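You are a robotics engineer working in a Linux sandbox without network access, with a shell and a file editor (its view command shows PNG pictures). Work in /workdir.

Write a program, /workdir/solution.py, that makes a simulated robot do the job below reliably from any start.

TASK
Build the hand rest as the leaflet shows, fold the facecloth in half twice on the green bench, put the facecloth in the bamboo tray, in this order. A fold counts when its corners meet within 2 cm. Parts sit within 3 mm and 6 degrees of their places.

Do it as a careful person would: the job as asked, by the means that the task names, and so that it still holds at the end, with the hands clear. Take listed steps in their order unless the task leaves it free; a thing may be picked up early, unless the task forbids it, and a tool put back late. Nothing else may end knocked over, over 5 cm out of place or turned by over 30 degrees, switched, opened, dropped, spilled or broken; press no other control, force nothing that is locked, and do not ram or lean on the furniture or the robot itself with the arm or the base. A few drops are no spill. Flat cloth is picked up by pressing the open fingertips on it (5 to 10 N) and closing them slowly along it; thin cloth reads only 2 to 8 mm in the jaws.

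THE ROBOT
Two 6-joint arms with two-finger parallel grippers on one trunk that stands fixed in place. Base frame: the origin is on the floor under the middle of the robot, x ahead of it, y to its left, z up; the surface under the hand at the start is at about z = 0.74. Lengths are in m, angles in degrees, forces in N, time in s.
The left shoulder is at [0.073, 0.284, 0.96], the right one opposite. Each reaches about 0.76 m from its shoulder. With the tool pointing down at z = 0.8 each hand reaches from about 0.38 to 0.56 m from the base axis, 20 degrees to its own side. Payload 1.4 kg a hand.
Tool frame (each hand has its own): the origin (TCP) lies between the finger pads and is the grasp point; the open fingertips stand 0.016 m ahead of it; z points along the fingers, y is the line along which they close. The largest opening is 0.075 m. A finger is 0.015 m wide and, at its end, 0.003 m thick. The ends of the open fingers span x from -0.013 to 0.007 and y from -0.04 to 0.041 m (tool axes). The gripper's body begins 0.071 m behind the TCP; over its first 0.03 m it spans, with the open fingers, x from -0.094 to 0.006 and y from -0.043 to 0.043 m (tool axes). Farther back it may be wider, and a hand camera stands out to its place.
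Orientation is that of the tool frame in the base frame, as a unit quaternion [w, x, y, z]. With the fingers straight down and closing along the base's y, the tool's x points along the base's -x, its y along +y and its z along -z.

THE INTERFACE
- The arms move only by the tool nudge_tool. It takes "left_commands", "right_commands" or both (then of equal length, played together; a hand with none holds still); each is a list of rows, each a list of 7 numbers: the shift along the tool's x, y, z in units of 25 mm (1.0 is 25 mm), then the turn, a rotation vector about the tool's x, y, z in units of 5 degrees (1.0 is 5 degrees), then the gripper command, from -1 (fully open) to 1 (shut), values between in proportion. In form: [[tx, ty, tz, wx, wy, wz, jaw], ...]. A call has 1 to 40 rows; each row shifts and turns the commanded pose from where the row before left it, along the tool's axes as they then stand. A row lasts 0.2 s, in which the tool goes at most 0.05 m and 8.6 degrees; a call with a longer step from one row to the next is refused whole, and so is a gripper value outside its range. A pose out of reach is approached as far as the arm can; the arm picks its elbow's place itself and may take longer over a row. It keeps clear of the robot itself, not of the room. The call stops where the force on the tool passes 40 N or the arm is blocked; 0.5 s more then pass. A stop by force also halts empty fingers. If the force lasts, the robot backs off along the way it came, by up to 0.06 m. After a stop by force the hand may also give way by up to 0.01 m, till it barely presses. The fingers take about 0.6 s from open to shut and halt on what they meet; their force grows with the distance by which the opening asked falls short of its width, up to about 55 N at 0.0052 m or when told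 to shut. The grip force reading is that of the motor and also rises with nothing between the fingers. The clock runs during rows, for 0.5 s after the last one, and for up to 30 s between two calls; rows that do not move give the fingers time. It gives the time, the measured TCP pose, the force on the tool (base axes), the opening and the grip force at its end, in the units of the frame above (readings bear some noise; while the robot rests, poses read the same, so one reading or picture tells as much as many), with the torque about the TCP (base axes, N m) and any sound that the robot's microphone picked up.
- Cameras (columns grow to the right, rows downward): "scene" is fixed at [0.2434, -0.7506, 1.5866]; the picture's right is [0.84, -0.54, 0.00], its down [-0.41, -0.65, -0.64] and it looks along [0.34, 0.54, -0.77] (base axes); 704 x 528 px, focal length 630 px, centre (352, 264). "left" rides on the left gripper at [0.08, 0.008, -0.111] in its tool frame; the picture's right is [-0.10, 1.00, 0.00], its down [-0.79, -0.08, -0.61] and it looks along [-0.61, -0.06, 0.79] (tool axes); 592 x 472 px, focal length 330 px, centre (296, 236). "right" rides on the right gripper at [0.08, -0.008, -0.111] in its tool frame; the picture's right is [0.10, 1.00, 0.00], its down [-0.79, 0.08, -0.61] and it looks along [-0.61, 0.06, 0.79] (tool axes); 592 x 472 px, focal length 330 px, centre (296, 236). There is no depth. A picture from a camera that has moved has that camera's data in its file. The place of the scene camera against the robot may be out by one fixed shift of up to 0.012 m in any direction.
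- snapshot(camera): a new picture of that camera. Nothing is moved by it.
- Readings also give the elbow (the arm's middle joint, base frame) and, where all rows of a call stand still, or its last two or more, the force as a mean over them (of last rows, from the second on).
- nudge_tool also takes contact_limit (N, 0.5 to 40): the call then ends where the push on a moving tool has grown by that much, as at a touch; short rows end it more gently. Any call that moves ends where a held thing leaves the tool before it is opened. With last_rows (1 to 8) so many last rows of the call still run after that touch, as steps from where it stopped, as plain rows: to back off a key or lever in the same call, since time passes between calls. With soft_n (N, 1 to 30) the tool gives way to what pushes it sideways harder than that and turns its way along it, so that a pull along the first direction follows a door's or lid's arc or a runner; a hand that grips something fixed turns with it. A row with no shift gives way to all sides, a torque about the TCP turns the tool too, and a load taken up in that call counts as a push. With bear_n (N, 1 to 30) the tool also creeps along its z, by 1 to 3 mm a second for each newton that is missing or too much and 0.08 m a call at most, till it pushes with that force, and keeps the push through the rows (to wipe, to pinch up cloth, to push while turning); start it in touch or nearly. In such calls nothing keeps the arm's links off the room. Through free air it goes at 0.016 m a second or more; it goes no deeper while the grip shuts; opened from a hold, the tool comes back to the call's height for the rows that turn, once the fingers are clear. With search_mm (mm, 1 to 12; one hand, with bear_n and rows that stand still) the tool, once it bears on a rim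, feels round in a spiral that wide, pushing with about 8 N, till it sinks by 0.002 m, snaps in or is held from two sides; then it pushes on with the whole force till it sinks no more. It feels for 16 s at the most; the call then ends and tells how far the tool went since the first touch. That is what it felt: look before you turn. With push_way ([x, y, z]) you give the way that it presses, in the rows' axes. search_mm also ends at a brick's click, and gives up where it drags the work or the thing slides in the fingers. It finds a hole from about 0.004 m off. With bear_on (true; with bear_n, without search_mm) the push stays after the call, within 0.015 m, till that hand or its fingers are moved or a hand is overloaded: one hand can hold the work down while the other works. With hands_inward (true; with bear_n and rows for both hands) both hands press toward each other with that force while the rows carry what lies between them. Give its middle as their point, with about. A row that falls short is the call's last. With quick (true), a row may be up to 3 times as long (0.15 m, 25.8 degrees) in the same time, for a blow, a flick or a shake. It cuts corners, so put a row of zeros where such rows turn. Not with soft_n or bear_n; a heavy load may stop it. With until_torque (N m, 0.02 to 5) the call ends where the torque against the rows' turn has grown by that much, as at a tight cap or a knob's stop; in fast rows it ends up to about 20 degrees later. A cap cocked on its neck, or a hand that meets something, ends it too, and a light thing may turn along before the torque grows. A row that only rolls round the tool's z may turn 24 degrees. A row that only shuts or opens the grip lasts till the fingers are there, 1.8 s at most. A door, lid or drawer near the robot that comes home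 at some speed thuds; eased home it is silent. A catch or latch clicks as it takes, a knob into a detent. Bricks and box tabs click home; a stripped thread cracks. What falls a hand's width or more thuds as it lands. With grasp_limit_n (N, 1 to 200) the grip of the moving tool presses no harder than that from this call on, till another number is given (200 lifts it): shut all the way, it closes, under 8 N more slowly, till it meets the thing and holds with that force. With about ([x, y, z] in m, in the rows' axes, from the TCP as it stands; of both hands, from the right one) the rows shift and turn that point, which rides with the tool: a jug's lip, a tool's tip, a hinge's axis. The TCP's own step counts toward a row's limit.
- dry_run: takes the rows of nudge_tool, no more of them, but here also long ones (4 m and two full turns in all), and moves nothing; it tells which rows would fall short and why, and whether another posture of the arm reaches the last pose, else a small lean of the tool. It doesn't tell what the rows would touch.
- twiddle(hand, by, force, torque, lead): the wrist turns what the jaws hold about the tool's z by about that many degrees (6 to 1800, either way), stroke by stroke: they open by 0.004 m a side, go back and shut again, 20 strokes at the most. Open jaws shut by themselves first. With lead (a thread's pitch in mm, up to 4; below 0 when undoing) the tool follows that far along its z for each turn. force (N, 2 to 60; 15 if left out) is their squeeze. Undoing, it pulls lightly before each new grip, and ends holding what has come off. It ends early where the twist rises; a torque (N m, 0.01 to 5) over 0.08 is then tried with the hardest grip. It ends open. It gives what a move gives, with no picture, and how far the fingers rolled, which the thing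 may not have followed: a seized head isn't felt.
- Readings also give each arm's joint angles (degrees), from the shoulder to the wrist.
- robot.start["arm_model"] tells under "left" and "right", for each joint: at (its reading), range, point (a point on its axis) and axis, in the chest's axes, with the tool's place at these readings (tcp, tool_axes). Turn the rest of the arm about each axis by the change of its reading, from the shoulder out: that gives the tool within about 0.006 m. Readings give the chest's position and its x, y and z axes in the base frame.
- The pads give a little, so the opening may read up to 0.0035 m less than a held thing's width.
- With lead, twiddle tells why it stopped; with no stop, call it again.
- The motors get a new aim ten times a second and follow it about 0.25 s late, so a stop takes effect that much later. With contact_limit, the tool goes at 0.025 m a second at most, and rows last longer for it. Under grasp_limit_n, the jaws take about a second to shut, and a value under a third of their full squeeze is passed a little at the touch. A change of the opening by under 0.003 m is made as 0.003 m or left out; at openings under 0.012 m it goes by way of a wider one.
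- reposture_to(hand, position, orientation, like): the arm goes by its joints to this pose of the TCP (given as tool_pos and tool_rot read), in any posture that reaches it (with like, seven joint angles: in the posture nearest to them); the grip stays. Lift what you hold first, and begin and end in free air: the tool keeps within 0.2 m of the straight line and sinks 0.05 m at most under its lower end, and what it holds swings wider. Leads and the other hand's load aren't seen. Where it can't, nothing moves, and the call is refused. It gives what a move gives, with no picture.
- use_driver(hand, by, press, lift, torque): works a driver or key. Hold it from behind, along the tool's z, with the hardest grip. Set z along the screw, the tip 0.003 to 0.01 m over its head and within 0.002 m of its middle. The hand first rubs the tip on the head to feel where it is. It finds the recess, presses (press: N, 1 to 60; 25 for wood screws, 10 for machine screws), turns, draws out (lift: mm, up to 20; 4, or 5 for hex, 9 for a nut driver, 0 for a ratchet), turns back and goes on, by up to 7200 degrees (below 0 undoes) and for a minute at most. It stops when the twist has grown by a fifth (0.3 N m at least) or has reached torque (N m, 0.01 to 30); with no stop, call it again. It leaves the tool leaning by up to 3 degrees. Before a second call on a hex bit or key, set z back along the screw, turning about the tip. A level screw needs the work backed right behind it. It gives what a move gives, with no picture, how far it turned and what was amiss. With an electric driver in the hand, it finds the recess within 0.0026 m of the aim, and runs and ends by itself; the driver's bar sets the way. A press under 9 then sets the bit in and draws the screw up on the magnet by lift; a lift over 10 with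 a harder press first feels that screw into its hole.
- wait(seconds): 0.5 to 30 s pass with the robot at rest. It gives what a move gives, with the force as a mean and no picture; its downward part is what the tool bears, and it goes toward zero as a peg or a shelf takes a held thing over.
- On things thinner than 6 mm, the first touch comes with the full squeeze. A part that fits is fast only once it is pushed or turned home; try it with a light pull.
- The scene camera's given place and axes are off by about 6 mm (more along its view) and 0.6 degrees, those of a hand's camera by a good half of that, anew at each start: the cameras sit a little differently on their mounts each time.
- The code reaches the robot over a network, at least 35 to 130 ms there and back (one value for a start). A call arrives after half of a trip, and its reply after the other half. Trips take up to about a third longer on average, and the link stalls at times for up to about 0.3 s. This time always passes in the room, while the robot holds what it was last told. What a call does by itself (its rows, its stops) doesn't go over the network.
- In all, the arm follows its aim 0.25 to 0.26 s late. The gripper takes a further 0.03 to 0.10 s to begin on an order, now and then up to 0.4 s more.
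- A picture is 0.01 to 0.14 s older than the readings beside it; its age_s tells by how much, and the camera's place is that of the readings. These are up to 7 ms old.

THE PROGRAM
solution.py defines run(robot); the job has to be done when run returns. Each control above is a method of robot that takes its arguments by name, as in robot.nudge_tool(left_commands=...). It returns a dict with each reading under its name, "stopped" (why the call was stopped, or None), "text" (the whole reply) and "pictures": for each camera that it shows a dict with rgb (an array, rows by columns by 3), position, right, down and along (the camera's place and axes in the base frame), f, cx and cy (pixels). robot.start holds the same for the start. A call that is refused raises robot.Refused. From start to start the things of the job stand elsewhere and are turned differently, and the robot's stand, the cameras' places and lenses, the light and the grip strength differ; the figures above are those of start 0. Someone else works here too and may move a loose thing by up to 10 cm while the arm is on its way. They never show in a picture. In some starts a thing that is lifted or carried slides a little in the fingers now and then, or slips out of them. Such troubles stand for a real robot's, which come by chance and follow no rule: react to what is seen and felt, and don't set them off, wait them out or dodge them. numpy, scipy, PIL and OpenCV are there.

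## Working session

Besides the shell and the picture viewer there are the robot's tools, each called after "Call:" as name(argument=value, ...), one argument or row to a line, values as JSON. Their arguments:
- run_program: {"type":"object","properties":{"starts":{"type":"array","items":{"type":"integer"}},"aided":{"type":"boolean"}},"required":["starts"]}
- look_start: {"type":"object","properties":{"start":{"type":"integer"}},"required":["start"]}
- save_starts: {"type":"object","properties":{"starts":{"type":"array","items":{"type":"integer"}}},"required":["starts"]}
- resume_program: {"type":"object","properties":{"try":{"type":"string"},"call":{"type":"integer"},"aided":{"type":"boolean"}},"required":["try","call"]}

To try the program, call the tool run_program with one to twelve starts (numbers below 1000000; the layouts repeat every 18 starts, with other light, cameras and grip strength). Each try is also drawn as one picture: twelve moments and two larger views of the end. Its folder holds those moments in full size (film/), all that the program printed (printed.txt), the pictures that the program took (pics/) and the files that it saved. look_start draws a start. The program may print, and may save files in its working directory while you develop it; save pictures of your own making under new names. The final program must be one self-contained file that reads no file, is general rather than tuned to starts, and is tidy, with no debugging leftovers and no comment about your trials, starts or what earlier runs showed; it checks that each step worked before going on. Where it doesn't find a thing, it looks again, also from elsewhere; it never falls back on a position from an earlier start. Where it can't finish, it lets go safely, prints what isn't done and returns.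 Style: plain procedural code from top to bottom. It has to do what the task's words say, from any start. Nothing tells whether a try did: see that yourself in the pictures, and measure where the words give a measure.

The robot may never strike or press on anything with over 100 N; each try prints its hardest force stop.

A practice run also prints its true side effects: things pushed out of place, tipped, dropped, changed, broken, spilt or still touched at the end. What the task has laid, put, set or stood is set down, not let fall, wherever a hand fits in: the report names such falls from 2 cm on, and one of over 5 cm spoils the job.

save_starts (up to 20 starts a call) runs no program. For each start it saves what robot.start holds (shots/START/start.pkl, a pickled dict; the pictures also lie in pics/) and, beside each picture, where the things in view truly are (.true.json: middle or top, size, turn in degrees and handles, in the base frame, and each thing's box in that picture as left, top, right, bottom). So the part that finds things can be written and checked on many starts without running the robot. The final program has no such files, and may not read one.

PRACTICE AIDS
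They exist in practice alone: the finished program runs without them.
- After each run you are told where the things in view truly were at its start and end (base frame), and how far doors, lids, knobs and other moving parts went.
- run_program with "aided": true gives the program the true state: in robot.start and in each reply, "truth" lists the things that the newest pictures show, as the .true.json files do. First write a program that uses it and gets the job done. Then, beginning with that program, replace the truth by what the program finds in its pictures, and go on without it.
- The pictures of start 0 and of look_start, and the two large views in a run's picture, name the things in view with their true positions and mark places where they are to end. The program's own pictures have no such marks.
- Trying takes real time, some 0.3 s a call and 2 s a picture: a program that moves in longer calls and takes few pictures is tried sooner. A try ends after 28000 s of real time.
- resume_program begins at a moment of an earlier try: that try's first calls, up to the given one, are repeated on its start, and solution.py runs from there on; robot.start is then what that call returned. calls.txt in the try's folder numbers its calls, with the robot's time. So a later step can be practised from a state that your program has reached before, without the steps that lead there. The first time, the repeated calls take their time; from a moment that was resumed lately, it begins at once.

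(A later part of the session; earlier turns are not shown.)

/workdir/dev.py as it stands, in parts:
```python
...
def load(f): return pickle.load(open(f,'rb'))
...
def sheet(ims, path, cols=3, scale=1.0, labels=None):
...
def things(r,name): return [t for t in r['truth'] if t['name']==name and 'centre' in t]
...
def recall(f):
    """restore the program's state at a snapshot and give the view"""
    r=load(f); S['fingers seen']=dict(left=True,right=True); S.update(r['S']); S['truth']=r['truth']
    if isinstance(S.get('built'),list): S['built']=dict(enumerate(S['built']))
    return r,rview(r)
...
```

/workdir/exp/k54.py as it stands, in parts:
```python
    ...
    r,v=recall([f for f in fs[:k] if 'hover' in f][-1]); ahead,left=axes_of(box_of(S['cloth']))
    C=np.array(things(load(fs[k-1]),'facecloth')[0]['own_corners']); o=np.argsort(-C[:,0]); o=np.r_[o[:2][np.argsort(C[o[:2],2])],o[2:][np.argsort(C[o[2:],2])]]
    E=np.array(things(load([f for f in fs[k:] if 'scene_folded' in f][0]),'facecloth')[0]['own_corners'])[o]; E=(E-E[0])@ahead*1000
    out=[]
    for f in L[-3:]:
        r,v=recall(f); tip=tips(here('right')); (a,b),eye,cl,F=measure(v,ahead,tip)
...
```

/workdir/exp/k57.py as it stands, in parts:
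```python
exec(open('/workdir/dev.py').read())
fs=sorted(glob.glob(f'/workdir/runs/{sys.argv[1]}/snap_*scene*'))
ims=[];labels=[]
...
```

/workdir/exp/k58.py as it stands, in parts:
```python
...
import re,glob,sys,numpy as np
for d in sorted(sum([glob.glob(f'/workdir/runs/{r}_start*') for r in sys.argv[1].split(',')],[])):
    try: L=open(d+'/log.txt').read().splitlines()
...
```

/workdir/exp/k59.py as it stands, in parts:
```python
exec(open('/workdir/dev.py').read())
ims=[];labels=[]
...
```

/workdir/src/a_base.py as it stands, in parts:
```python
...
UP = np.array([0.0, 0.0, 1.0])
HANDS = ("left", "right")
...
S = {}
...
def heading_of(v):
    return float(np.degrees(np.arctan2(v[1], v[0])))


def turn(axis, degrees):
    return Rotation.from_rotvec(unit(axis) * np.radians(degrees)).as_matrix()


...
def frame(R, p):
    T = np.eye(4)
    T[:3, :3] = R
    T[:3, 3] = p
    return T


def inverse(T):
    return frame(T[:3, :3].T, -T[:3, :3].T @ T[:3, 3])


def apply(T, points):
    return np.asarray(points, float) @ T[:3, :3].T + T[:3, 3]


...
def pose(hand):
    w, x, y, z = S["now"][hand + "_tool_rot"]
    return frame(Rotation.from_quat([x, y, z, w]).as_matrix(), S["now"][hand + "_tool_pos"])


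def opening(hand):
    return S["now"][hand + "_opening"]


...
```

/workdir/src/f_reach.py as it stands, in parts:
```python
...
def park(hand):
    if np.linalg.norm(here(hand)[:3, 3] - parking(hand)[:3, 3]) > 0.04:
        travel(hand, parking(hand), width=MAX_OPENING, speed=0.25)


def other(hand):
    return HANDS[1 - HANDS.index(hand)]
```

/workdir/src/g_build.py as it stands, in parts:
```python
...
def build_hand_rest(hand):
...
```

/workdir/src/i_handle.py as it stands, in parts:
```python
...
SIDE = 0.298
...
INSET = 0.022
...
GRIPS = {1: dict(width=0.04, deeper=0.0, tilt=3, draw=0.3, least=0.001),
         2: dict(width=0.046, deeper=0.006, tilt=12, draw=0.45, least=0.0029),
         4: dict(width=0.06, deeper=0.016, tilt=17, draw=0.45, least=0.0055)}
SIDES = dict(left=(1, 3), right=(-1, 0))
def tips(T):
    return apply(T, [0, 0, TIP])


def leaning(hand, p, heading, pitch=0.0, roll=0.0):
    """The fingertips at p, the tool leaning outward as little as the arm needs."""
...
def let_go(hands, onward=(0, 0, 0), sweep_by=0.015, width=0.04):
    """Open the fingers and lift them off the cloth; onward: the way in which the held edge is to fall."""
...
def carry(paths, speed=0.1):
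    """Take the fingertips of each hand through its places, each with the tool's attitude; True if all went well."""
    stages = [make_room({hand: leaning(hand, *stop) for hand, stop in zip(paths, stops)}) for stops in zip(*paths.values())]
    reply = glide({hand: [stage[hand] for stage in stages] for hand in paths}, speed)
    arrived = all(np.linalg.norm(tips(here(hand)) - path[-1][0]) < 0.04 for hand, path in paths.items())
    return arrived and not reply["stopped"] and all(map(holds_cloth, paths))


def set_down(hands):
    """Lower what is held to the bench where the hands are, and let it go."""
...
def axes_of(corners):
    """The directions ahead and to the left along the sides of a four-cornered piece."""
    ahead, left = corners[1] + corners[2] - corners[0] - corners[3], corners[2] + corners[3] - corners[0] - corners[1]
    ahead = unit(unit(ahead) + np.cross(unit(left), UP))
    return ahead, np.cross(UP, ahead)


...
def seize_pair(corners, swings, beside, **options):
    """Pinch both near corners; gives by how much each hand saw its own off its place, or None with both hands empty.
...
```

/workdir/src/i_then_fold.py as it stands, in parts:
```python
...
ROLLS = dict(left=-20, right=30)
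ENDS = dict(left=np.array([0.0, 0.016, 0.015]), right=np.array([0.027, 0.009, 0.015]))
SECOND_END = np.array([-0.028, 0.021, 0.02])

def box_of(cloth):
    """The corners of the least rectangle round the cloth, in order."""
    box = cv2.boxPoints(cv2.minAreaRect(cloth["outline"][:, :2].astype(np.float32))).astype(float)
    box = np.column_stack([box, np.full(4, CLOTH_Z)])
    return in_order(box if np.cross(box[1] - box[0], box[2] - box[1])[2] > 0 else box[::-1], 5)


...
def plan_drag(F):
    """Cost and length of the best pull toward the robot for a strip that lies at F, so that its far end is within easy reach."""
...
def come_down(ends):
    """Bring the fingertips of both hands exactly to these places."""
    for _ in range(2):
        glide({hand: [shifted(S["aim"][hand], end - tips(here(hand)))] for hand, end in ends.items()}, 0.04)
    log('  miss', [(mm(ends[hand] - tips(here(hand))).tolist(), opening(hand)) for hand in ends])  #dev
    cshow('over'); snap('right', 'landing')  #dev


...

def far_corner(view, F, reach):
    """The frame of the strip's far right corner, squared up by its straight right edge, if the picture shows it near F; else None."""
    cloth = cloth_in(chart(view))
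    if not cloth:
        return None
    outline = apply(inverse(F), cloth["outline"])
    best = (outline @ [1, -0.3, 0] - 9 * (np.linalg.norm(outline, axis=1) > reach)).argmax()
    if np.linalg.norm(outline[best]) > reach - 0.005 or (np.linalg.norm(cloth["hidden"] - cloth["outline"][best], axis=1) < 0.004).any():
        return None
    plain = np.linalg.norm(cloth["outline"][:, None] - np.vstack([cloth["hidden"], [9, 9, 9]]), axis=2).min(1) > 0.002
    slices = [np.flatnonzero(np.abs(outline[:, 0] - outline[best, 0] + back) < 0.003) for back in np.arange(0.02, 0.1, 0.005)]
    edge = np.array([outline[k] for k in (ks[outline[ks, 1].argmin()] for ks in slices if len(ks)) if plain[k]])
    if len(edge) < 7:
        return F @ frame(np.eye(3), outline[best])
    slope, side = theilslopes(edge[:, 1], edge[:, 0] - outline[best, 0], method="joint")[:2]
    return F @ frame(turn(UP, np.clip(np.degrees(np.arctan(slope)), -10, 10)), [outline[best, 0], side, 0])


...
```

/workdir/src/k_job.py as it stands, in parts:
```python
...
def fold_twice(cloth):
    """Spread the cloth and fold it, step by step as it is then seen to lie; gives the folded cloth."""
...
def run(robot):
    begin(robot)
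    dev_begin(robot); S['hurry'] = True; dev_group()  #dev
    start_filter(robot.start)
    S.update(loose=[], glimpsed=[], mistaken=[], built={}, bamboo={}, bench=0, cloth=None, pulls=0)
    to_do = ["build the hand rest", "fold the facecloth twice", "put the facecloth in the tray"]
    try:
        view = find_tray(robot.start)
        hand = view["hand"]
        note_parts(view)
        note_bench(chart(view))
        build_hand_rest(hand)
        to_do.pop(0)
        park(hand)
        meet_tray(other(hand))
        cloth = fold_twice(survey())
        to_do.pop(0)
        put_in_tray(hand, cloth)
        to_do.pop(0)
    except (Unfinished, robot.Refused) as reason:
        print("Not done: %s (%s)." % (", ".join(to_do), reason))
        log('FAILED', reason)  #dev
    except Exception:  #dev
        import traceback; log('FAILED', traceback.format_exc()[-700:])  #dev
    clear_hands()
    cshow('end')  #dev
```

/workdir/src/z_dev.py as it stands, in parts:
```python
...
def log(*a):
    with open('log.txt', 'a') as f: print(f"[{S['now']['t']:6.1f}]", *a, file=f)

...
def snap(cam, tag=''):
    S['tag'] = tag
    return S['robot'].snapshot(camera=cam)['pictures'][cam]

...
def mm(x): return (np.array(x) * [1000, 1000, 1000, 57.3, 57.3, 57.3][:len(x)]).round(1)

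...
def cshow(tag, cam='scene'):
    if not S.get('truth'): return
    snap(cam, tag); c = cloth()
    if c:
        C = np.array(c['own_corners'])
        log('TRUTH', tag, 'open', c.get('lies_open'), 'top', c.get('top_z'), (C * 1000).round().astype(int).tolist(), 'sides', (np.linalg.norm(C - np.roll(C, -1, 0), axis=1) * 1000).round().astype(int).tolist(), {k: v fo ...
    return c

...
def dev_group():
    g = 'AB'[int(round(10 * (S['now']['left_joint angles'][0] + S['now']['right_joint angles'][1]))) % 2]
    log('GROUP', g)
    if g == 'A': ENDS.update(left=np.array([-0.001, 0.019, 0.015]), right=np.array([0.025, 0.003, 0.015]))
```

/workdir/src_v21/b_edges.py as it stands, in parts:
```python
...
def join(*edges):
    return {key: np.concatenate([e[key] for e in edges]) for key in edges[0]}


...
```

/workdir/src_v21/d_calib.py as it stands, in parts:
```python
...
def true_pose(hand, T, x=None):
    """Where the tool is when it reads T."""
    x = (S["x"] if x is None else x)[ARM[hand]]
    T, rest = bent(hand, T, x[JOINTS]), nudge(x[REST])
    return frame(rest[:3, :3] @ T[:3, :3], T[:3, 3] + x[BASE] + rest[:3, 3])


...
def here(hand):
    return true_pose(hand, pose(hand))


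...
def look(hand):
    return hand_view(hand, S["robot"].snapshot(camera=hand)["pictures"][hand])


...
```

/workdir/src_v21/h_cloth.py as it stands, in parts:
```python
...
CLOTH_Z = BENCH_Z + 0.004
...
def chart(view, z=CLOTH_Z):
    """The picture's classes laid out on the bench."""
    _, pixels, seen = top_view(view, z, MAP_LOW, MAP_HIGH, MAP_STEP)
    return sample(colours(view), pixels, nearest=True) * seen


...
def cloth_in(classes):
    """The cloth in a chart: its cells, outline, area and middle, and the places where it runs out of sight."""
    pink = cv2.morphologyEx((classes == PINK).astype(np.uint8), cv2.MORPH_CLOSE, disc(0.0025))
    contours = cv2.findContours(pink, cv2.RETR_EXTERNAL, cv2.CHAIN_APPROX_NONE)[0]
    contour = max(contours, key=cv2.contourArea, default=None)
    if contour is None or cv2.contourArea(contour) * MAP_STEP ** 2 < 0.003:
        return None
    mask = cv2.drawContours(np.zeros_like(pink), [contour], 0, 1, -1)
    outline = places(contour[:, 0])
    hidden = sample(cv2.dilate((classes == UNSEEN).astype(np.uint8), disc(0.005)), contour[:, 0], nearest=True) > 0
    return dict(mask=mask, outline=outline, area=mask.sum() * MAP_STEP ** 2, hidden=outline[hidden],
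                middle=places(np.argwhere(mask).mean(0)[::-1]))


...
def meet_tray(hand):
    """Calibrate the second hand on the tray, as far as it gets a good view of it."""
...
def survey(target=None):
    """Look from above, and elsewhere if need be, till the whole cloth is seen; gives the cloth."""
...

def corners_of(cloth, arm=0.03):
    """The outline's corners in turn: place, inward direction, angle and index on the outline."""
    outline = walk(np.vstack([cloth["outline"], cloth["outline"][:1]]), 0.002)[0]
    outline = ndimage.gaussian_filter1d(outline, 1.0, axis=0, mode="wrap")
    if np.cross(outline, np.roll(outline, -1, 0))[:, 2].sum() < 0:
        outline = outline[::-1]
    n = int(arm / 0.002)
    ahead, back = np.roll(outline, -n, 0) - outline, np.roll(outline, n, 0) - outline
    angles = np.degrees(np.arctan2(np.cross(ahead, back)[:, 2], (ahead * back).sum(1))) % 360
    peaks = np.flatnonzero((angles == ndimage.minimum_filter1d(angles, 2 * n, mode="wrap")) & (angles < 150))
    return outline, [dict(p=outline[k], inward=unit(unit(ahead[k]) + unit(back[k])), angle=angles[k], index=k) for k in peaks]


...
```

View /workdir/pics/a.png

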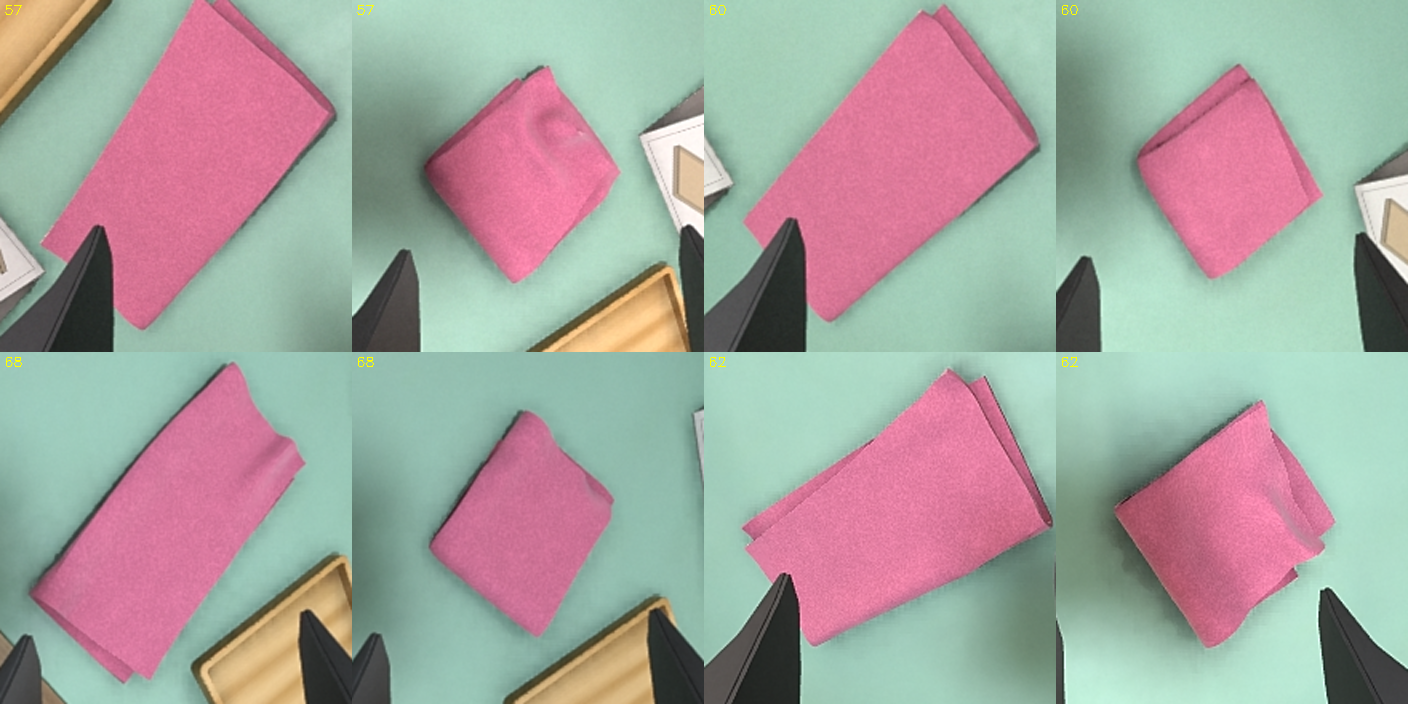

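```bash
cd /workdir && cat > exp/k60.py <<'E'
exec(open('/workdir/dev.py').read())
import re
for d in sorted(sum([glob.glob(f'/workdir/runs/{r}_start*') for r in sys.argv[1].split(',')],[])):
    fs=sorted(glob.glob(d+'/snap_*scene*')); R=[load(f) for f in fs]
    T=[(r['tag'],things(r,'facecloth')[0],r) for r in R if r['truth'] and things(r,'facecloth')]
    ks=[k for k,t in enumerate(T) if t[0]=='folded']
    for a,b in zip(ks,ks[1:]):
        if not(0.44<T[a][1]['lies_open']<0.62 and T[b][1]['lies_open']<0.4): continue
        C=np.array(T[a][1]['own_corners'])*1000; o=np.argsort(-C[:,0]); o=np.r_[o[:2][np.argsort(C[o[:2],2])],o[2:][np.argsort(C[o[2:],2])]]
        if (o[0]-o[2])%2==0: o[[0,1]]=o[[1,0]]
        M=turn(UP,heading_of(C[o[0]]-C[o[2]])); out=[]
        for tag,c,r in T[a+1:b+1]:
            if tag not in('pinched','over','opened','folded'): continue
            E=np.array(c['own_corners'])[o]*1000; S.update(r['S']); S['now']=r['now']; tip=tips(here('right'))*1000
            if tag in('pinched','over'): out.append(tag[:3]+' out%4d%4d%4d in%4d%4d%4d'%(*((E[2]-tip)@M),*((E[3]-tip)@M))+(' F%4d%4d z%3d'%(*((E[0]-tip)@M)[:2],tip[2]-744) if tag=='over' else '')); tip0=tip
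            elif tag=='folded': out.append('end out%4d%4d in%4d%4d F%4d%4d'%(*((E[2]-tip0)@M)[:2],*((E[3]-tip0)@M)[:2],*((E[0]-tip0)@M)[:2]))
        print(d.split('/')[-1].replace('_start',' ').ljust(6),'N%3d%4d'%tuple(((C[o[3]]-C[o[2]])@M)[:2]),'|'.join(out))
E
python3 exp/k60.py 034,036
```

```text
034 0  N  6   5 pin out   2 -16  -6 in  -1  -9  10|ove out  -4 -11  -9 in  -4  -5   8 F  28 -12 z 20|end out  16 -20 in  37  -6 F  41 -14
034 12 N-11   6 pin out -15 -31  13 in -16 -25   7|ove out -16 -28  11 in -18 -22   5 F  33   3 z 14|end out  30 -11 in   2 -28 F  34   8
034 19 N  4   0 pin out -19 -26   6 in -22 -29  25|ove out -21 -20   6 in -22 -25  25 F  -2 -31 z 19|end out   0 -31 in  26 -19 F   4 -26
034 22 N  2  -5 pin out  -4 -22  -2 in  -5 -26  -2|ove out  -6 -16   4 in  -6 -20   5 F  40  -4 z 13|end out  12 -26 in  22 -24 F  43  -4
034 23 N -3   2 pin out -13 -22   8 in -13 -19  14|ove out -11 -15  11 in -11 -13  18 F  60  -6 z 16|end out   1 -19 in  22 -16 F  62  -7
034 3  N  5   0 pin out  -2 -18   6 in  -4 -21  19|ove out  -1 -15  10 in  -1 -17  24 F  26 -13 z 15|end out  28 -21 in  45 -12 F  41  -6
034 33 N 11  -5 pin out  -5 -25  -4 in  -8 -36   2|ove out  -6 -23  -4 in  -4 -34   8 F  67   6 z 20|end out  13 -39 in  33 -40 F  72   9
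034 8  N 11   4 pin out   1 -27  -4 in   0 -25   8|ove out  -2 -26  -2 in  -2 -25  10 F  21 -26 z 20|end out  17 -43 in  39 -22 F  29 -29
036 54 N 13   7 pin out   3 -13  -6 in   9 -65   8|end out 300  -5 in 313 -39 F 217   0
036 56 N 13 -11 pin out  -2 -24  -5 in  -4 -32  15|end out 315 -14 in 336 -20 F 208 -29
036 57 N 12 -13 pin out   5 -12   4 in   3 -21  15|ove out   4 -10   4 in   4 -21  15 F  19 -20 z 20|end out  45   3 in  62 -18 F  17 -19
036 58 N 12  -2 pin out  -8 -11  -1 in  -8 -22   7|end out 289 -19 in 310 -17 F 177 -39
036 59 N 17 -26 pin out -11  -2  -7 in -21 -30   4|ove out -13   3 -10 in -23 -25  -5 F   3 -19 z 22|end out -20  -2 in  -3 -35 F  16 -25
036 60 N 16  -4 pin out  -2 -30   0 in   0 -35  16|ove out  -2 -31   2 in   0 -36  15 F  17 -31 z 20|end out   5 -39 in  25 -44 F  18 -30
036 62 N 18 -16 pin out  -1 -27  -1 in  -1 -50  13|ove out  -5 -22  -5 in   2 -47   2 F  14 -44 z 26|end out  57 -24 in  84 -12 F  28 -45
036 66 N  8  39 pin out  -7 -21  -1 in  -8   9  16|ove out -17 -27 -36 in -21   0 -13 F  -2-115 z 58|end out  59 -46 in  86 -11 F  14-120
036 68 N 20 -17 pin out   7 -26   6 in  28 -40  17|ove out   3 -20   4 in  31 -33   9 F  19 -31 z 19|end out  66 -13 in  80 -16 F  37 -32
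036 70 N  9  -4 pin out  -4 -14  -5 in  -8 -18  18|ove out  -9 -12  -5 in  -8 -17  17 F  14 -23 z 22|end out  14 -28 in  24 -25 F  59 -26
```

```bash
cd /workdir && cat > exp/k61.py <<'E'
exec(open('/workdir/dev.py').read())
ims=[];labels=[]
for s in sys.argv[2].split(','):
    fs=sorted(glob.glob(f'/workdir/runs/{sys.argv[1]}_start{s}/snap_*'))
    L=[f for f in fs if 'land_second' in f]; f=[f for f in fs if 'right_landing' in f and f>L[0]][0]
    for g in (L[0],L[1],f):
        r=load(g); ims.append(r['pic']['rgb']); labels.append('%s %.4f'%(s,r['now']['right_opening']))
sheet(ims,'/workdir/pics/a.png',3,0.8,labels)
E
rm -f pics/a.png; python3 exp/k61.py 036 57,60,70
```

```text
(no output)
```

View /workdir/pics/a.png

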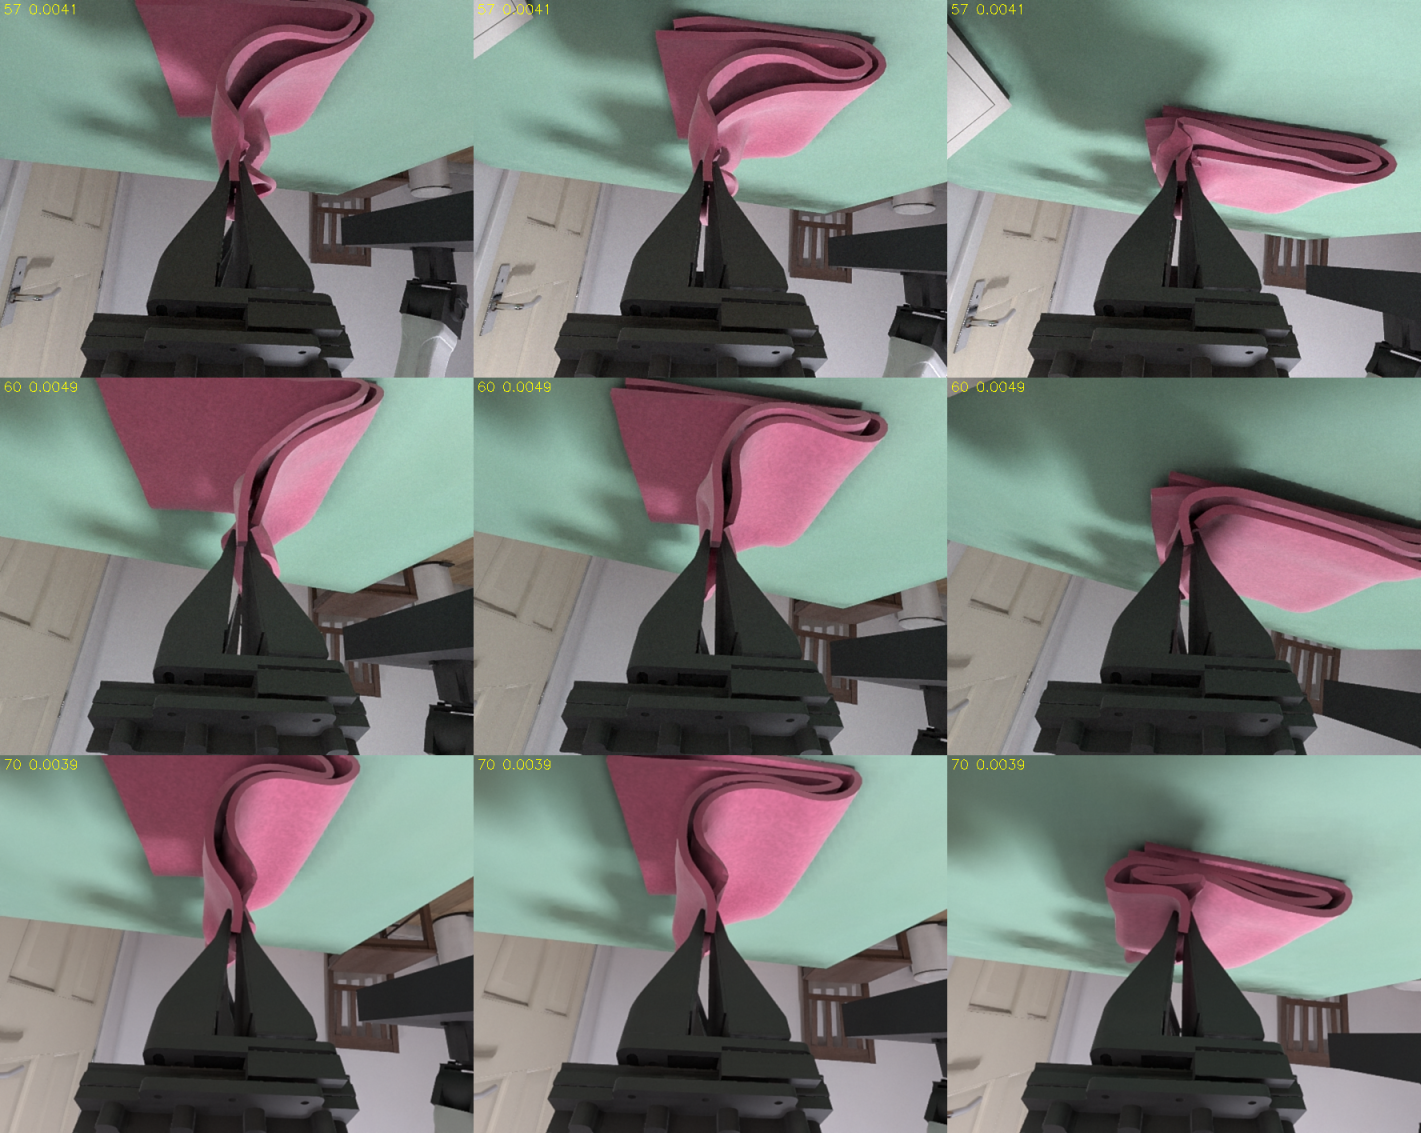

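```bash
cd /workdir && sed -i 's/for f in L\[-3:\]:/for f in L[:3]:/; s/(.036.,.56,57,58,60,62,68.)/("036","54,56,57,58,59,60,62,66,68,70")/' exp/k54.py && python3 exp/k54.py; grep -h "drag" runs/036_*/log.txt | cut -c10-70
```

```text
034 0  z40 far  91/  3 rear-112/  1 D 190 | z45 far  48/  3 rear-134/  3 D 166 | z31 far  39/ -3 rear-147/ -3 D 163 => d -2 outer -25 inner -4
034 3  z40 far 116/  0 rear -89/ -1 D 197 | z45 far  57/  1 rear-118/  2 D 161 | z27 far  45/ -3 rear-129/ -1 D 152 => d 1 outer -12 inner 4
034 8  z46 far 120/  4 rear -97/  5 D 205 | z48 far  51/ -1 rear-130/ -1 D 161 | z32 far  39/  4 rear nan/nan D nan => d 5 outer -11 inner 9
034 12 z42 far 123/  5 rear -89/  0 D 202 | z48 far  88/  1 rear-103/  5 D 179 | z30 far  58/ -3 rear nan/nan D nan => d 7 outer -24 inner 2
034 19 z54 far 113/  3 rear -82/ -8 D 189 | z51 far  51/  3 rear-125/  8 D 160 | z42 far  32/  3 rear-134/ -4 D 145 => d 2 outer -4 inner 21
034 22 z37 far 123/  4 rear -65/ 10 D 181 | z32 far  69/ 11 rear-101/-20 D 155 | z20 far  63/ 14 rear -85/-49 D 133 => d 0 outer -30 inner -21
034 33 z40 far 126/ 10 rear -95/ 10 D 210 | z39 far  71/ 42 rear -85/-19 D 147 | z30 far  31/ 66 rear -88/-49 D 107 => d 0 outer -59 inner -40
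036 54 z97 far  97/  4 rear-124/ -9 D 213 | z78 far  69/  1 rear-120/  1 D 180 | z78 far  44/  1 rear-130/  4 D 165 => d 13 outer 82 inner 92
036 56 z105 far  95/ -3 rear -74/  3 D 169 | z84 far  71/ -3 rear -82/  3 D 151 | z85 far  45/ -4 rear-104/  3 D 143 => d 11 outer 107 inner 128
036 57 z98 far  66/ -4 rear -80/ -2 D 143 | z79 far  40/ -5 rear-110/  1 D 141 | z73 far  56/ -4 rear -92/  1 D 142 => d 9 outer 28 inner 45
036 58 z102 far 102/  4 rear -65/ -1 D 168 | z83 far  80/ -1 rear -93/  2 D 168 | z78 far  57/ -1 rear-103/  4 D 153 => d 10 outer 111 inner 132
036 59 z96 far  77/  1 rear -78/ -1 D 154 | z75 far  48/  1 rear-104/ -2 D 144 | z73 far  22/ 17 rear-114/ -2 D 125 => d 5 outer -35 inner -20
036 60 z97 far 104/ -2 rear -82/ -0 D 185 | z77 far  76/ -0 rear -91/ -2 D 164 | z78 far  58/  1 rear-107/ -0 D 159 => d 8 outer -12 inner 6
036 62 z104 far  91/ -4 rear -81/  2 D 171 | z82 far  57/ -6 rear -86/ -6 D 140 | z48 far  43/  5 rear-119/ -6 D 145 => d -10 outer 20 inner 48
036 66 z85 far 118/  0 rear -61/  9 D 175 | z65 far 104/ -3 rear -95/  0 D 184 | z64 far  78/ 18 rear nan/nan D nan => d 17 outer 44 inner 70
036 68 z99 far  83/ 11 rear -84/  0 D 166 | z81 far  57/-13 rear -91/ -2 D 146 | z47 far  41/  2 rear-113/ -1 D 144 => d 11 outer 31 inner 44
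036 70 z99 far  93/ -3 rear -69/  2 D 162 | z82 far  65/ -2 rear -86/  0 D 148 | z81 far  40/ -2 rear -98/  2 D 134 => d 8 outer -45 inner -35
  drag 0.075 0.227 [10.5 71.9  0. ] [41, 29]
  drag 0.09 0.219 [ 5.8 83.3  0. ] [37, 29]
  drag 0.06 0.261 [-4.7 83.3  0. ] [36, 30]
  drag 0.12 0.198 [ 6.8 85.2  0. ] [36, 31]
  drag 0.12 0.2 [-7.3 82.4  0. ] [41, 28]
  drag 0.105 0.198 [-1.6 91.6  0. ] [38, 28]
  drag 0.12 0.18 [ 8.  64.6  0. ] [43, 29]
  drag 0.12 0.207 [ 5.  69.4  0. ] [36, 41]
  drag 0.09 0.215 [ 0.6 71.6  0. ] [43, 24]
  drag 0.09 0.224 [10.  91.9  0. ] [35, 31]
```

```bash
cd /workdir && cp -r src src_v22 && python3 - <<'E'
p='src/h_cloth.py'; s=open(p).read()
s=s.replace('''hidden=outline[hidden],
''','''hidden=outline[hidden], plain=~hidden,
''')
s=s[:s.index('def corners_of')]+'''def border(cloth, F, heading, first, last):
    """The straight border of the cloth toward a heading in the frame F, between two places along it:
    how far out it passes F's origin and by how many degrees it is turned; None if too little of it is seen."""
    outline = apply(inverse(F @ frame(turn(UP, heading), 0)), cloth["outline"])
    slices = [np.flatnonzero(np.abs(outline[:, 1] - y) < 0.002) for y in np.arange(first, last, 0.005)]
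    edge = np.array([outline[k] for k in (ks[outline[ks, 0].argmax()] for ks in slices if len(ks)) if cloth["plain"][k]])
    if len(edge) < 6:
        return None
    slope, out = theilslopes(edge[:, 0], edge[:, 1], method="joint")[:2]
    return out, -np.degrees(np.arctan(slope))
'''
open(p,'w').write(s)
p='src/i_then_fold.py'; s=open(p).read()
s=s.replace('''ENDS = dict(left=np.array([0.0, 0.016, 0.015]), right=np.array([0.027, 0.009, 0.015]))
SECOND_END = np.array([-0.028, 0.021, 0.02])''','''ENDS = dict(left=np.array([0.0, 0.018, 0.015]), right=np.array([0.027, 0.008, 0.015]))
# The second fold: the hands' height while they roll the crease on, the crease's radius, and how far from the far edge it is to stop.
ROLLING, CREASE, HALF = 0.066, 0.014, 0.155''')
s=s[:s.index('def far_corner')]+'''def under(hand, heading):
    """A frame on the cloth beneath a hand's fingertips."""
    return frame(turn(UP, heading), tips(here(hand)) * [1, 1, 0] + CLOTH_Z * UP)


def see_crease(F):
    """How far the strip's far edge lies ahead of F and of the crease behind it, and its right edge; each None if it is not seen."""
    view = look("right")
    snap('left', 'crease')  #dev
    cloth, eye = cloth_in(chart(view)), apply(inverse(F), view["T"][:3, 3])
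    far, rear = (cloth and border(cloth, F, *side) for side in ((0, -0.01, 0.06), (180, -0.08, 0.01)))
    if not (far and rear):
        return far and far[0], None, None
    slant = np.arctan2(eye[0] + rear[0], eye[2])
    length = far[0] + rear[0] - CREASE * (np.tan(slant) + 1 / np.cos(slant) - np.pi / 2)
    side = border(cloth, F, -90, 0.03 - rear[0], far[0] - 0.015)
    log('  crease z %d far %d/%d rear %d/%d D %d' % (1000 * (tips(here('right'))[2] - CLOTH_Z), 1000 * far[0], far[1], 1000 * rear[0], rear[1], 1000 * length), side and 'side %d/%d' % (1000 * side[0], side[1]), opening('left'), opening('right'))  #dev
    return far[0], length, side


def land_second(heading, across, inset, attitudes):
    """Roll the crease on till it halves the strip, then lay the held end on the far one; False if the crease is not seen or the hold is lost.
    across: the way from the right hand to the left one; inset: how far from the right edge the right hand holds."""
    def step(F, ahead, left, z):
        ends = dict(right=apply(F, [ahead, left, z]), left=apply(F, across + [ahead, left, z]))
        lacks = {hand: true_pose(hand, S["aim"][hand])[:3, 3] - here(hand)[:3, 3] for hand in HANDS}
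        return carry({hand: [(end + lacks[hand] * UP, *attitudes[hand])] for hand, end in ends.items()}, 0.06) and ends

    def aside(side, at):
        return inset - side[0] + at * np.tan(np.radians(side[1])) if side else 0.0
    for gain in (1.5, 2, 2, 2, 2):
        F = under("right", heading)
        far, length, side = see_crease(F)
        if length is None:
            if not step(F, 0.01, 0, ROLLING - 0.01):
                return False
            continue
        lacking = max(length - HALF, 0)
        if lacking < 0.003:
            break
        if not step(F, gain * lacking, aside(side, gain * lacking), ROLLING):
            return False
    if length is None:
        return False
    left = aside(side, far)
    if not step(F, 2 * lacking + 0.018, left, 0.036):
        return False
    cshow('low')  #dev
    end, F = apply(F, [far, left, 0]), under("right", heading)
    far, _, side = see_crease(F)
    end = apply(inverse(F), end)
    ends = step(F, end[0] - 0.014, aside(side, end[0]) if side else end[1], 0.02)
    if ends:
        come_down(ends)
    return bool(ends)


def second_fold(cloth):
    """Pinch both layers at the strip's two near corners, draw it nearer and take them over onto the far ones; gives where it then lies."""
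    corners = box_of(cloth)
    ahead, left = axes_of(corners)
    drag = plan_drag(frame(turn(UP, heading_of(ahead)), corners[0]))[1]
    beside = leaning("left", corners[3] + 0.01 * ahead - 0.03 * left, heading_of(-left), 35)
    offs = seize_pair(corners, (45, 45, 45), beside, right=dict(toward=left, leeway=0, grip=GRIPS[2]),
                      left=dict(toward=-left, leeway=0, grip=dict(GRIPS[2], least=0.001)))
    if not offs:
        return cloth["middle"]
    cshow('pinched')  #dev
    starts = {hand: under(hand, 0)[:3, 3] for hand in HANDS}
    held = cloth_in(chart(look("right")))
    edge = held and border(held, under("right", heading_of(ahead)), -90, 0.035, 0.12)
    inset = np.clip(edge[0] - 0.05 * np.tan(np.radians(edge[1])), 0.005, 0.04) if edge else INSET
    attitudes = {hand: (heading_of(-side * left), np.degrees(np.arcsin(-side * here(hand)[:3, 2] @ left))) for hand, (side, _) in SIDES.items()}
    far = corners[1] + offs["right"] * [1, 1, 0] - max(drag - 0.03, 0) * ahead
    length = (far - starts["right"]) @ ahead
    lift = [(0, 0.04 + 0.3 * drag), (0, 0.055 + drag)] if drag else [(0.01, 0.025), (0.05, 0.06)]
    arc = lift + [(max(length - 0.19, 0), 0.075 + 0.35 * drag), (length - 0.15, 0.1), (length - 0.125, 0.095), (length - 0.105, ROLLING + 0.004)]
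    across = np.array([(offs["left"] - offs["right"]) @ ahead, (starts["left"] - starts["right"]) @ left + 0.005, 0])
    log('  drag', drag, round(length, 3), mm(across), [round(a[1]) for a in attitudes.values()], 'inset', mm([inset]), edge)  #dev
    laid = carry({hand: [(starts[hand] + s * ahead + z * UP, *attitudes[hand]) for s, z in arc] for hand in HANDS}, 0.08)
    cshow('laid')  #dev
    if laid and land_second(heading_of(ahead), across, inset, attitudes):
        let_go(HANDS, ahead)
    else:
        set_down(HANDS)
    return far - SIDE / 4 * (ahead - left)
'''
open(p,'w').write(s)
E
grep -n "def here\|def true_pose\|def reading_for\|def look" -A9 src/d_calib.py | head -70; cat exp/none.py build.sh
```

```text
14:def true_pose(hand, T, x=None):
15-    """Where the tool is when it reads T."""
16-    x = (S["x"] if x is None else x)[ARM[hand]]
17-    T, rest = bent(hand, T, x[JOINTS]), nudge(x[REST])
18-    return frame(rest[:3, :3] @ T[:3, :3], T[:3, 3] + x[BASE] + rest[:3, 3])
19-
20-
21:def reading_for(hand, goal):
22-    """What the tool reads when it truly is at goal."""
23-    T = goal
24-    for _ in range(3):
25-        T = goal @ inverse(true_pose(hand, T)) @ T
26-    return T
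27-
28-
29:def here(hand):
30-    return true_pose(hand, pose(hand))
31-
32-
33-def mount(hand, x=None):
34-    return S["mount"][hand] @ nudge((S["x"] if x is None else x)[ARM[hand]][MOUNT])
35-
36-
37-def tray(x=None):
38-    px, py, yaw = (S["x"] if x is None else x)[TRAY]
--
103:def look(hand):
104-    return hand_view(hand, S["robot"].snapshot(camera=hand)["pictures"][hand])
105-
106-
107-def see_tray(view, blockers=(), start=None, need=0.7, tries=10):
108-    """Fit the tray in a hand's picture and learn from it."""
109-    hand = view["hand"]
110-    loosen(TRAY, np.diag([0.0002, 0.0002, 0.001]) ** 2)
111-    fit = learn(view, TRAY_EDGES, lambda x: inverse(true_pose(hand, view["read"], x) @ mount(hand, x)) @ tray(x),
112-                blockers, start, need, 0.007, tries)

#!/bin/bash
# usage: build.sh exp/file.py  -> solution.py = library + dev helpers + experiment
cd /workdir
cat src/[a-y]_*.py src/z_dev.py "$1" > solution.py && python3 -c "import ast;ast.parse(open('solution.py').read())"
python3 exp/undefined.py solution.py
```

```bash
cd /workdir && python3 - <<'E'
p='src/i_then_fold.py'; s=open(p).read()
s=s.replace('''        lacks = {hand: true_pose(hand, S["aim"][hand])[:3, 3] - here(hand)[:3, 3] for hand in HANDS}
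        return carry({hand: [(end + lacks[hand] * UP, *attitudes[hand])]''','''        lags = {hand: tips(S["aim"][hand]) - tips(pose(hand)) for hand in HANDS}
        return carry({hand: [(end + lags[hand], *attitudes[hand])]''')
open(p,'w').write(s)
p='src/k_job.py'; s=open(p).read()
s=s.replace('''        build_hand_rest(hand)
''','''        if S.get('skip'): park(hand); meet_tray(other(hand)); fold_twice(survey()); return  #dev
        build_hand_rest(hand)
''')
open(p,'w').write(s)
p='src/z_dev.py'; s=open(p).read()
s=s[:s.index("    if g == 'A': ENDS")]+"""    S['skip'] = True
    if g == 'B': ENDS.update(left=np.array([0.006, 0.018, 0.015]), right=np.array([0.033, 0.008, 0.015]))
"""
open(p,'w').write(s)
E
./build.sh exp/none.py
cat > exp/k62.py <<'E'
exec(open('/workdir/dev.py').read())
def snap(*a): pass
def log(*a): print(*a)
for s in '57,60,68'.split(','):
    fs=sorted(glob.glob(f'/workdir/runs/036_start{s}/snap_*'))
    L=[f for f in fs if 'land_second' in f][:4]; k=fs.index(L[0])-1
    r,v=recall([f for f in fs[:k] if 'hover' in f][-1]); ahead,left=axes_of(box_of(S['cloth']))
    for f in L:
        r,v=recall(f); look=lambda h:v
        see_crease(under('right',heading_of(ahead)))
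E
python3 exp/k62.py
```

```text
  crease z 98 far 65/3 rear 81/0 D 143 None 0.0037 0.0041
  crease z 79 far 39/4 rear 110/-2 D 141 side 25/0 0.0037 0.0041
  crease z 73 far 56/4 rear 93/-2 D 142 side 21/0 0.0037 0.0041
  crease z 46 far 34/2 rear 120/0 D 136 side 23/0 0.0037 0.0041
  crease z 97 far 103/1 rear 81/0 D 184 None 0.0026 0.0049
  crease z 77 far 76/0 rear 91/1 D 164 side 29/1 0.0026 0.0049
  crease z 78 far 57/0 rear 107/0 D 159 side 23/1 0.0026 0.0049
  crease z 46 far 39/0 rear 133/-2 D 156 side 23/2 0.0026 0.0049
  crease z 99 far 82/-11 rear 84/0 D 165 None 0.0027 0.0037
  crease z 81 far 57/12 rear 91/2 D 146 None 0.0027 0.0037
  crease z 47 far 40/-2 rear 113/1 D 144 side 44/2 0.0027 0.0037
```

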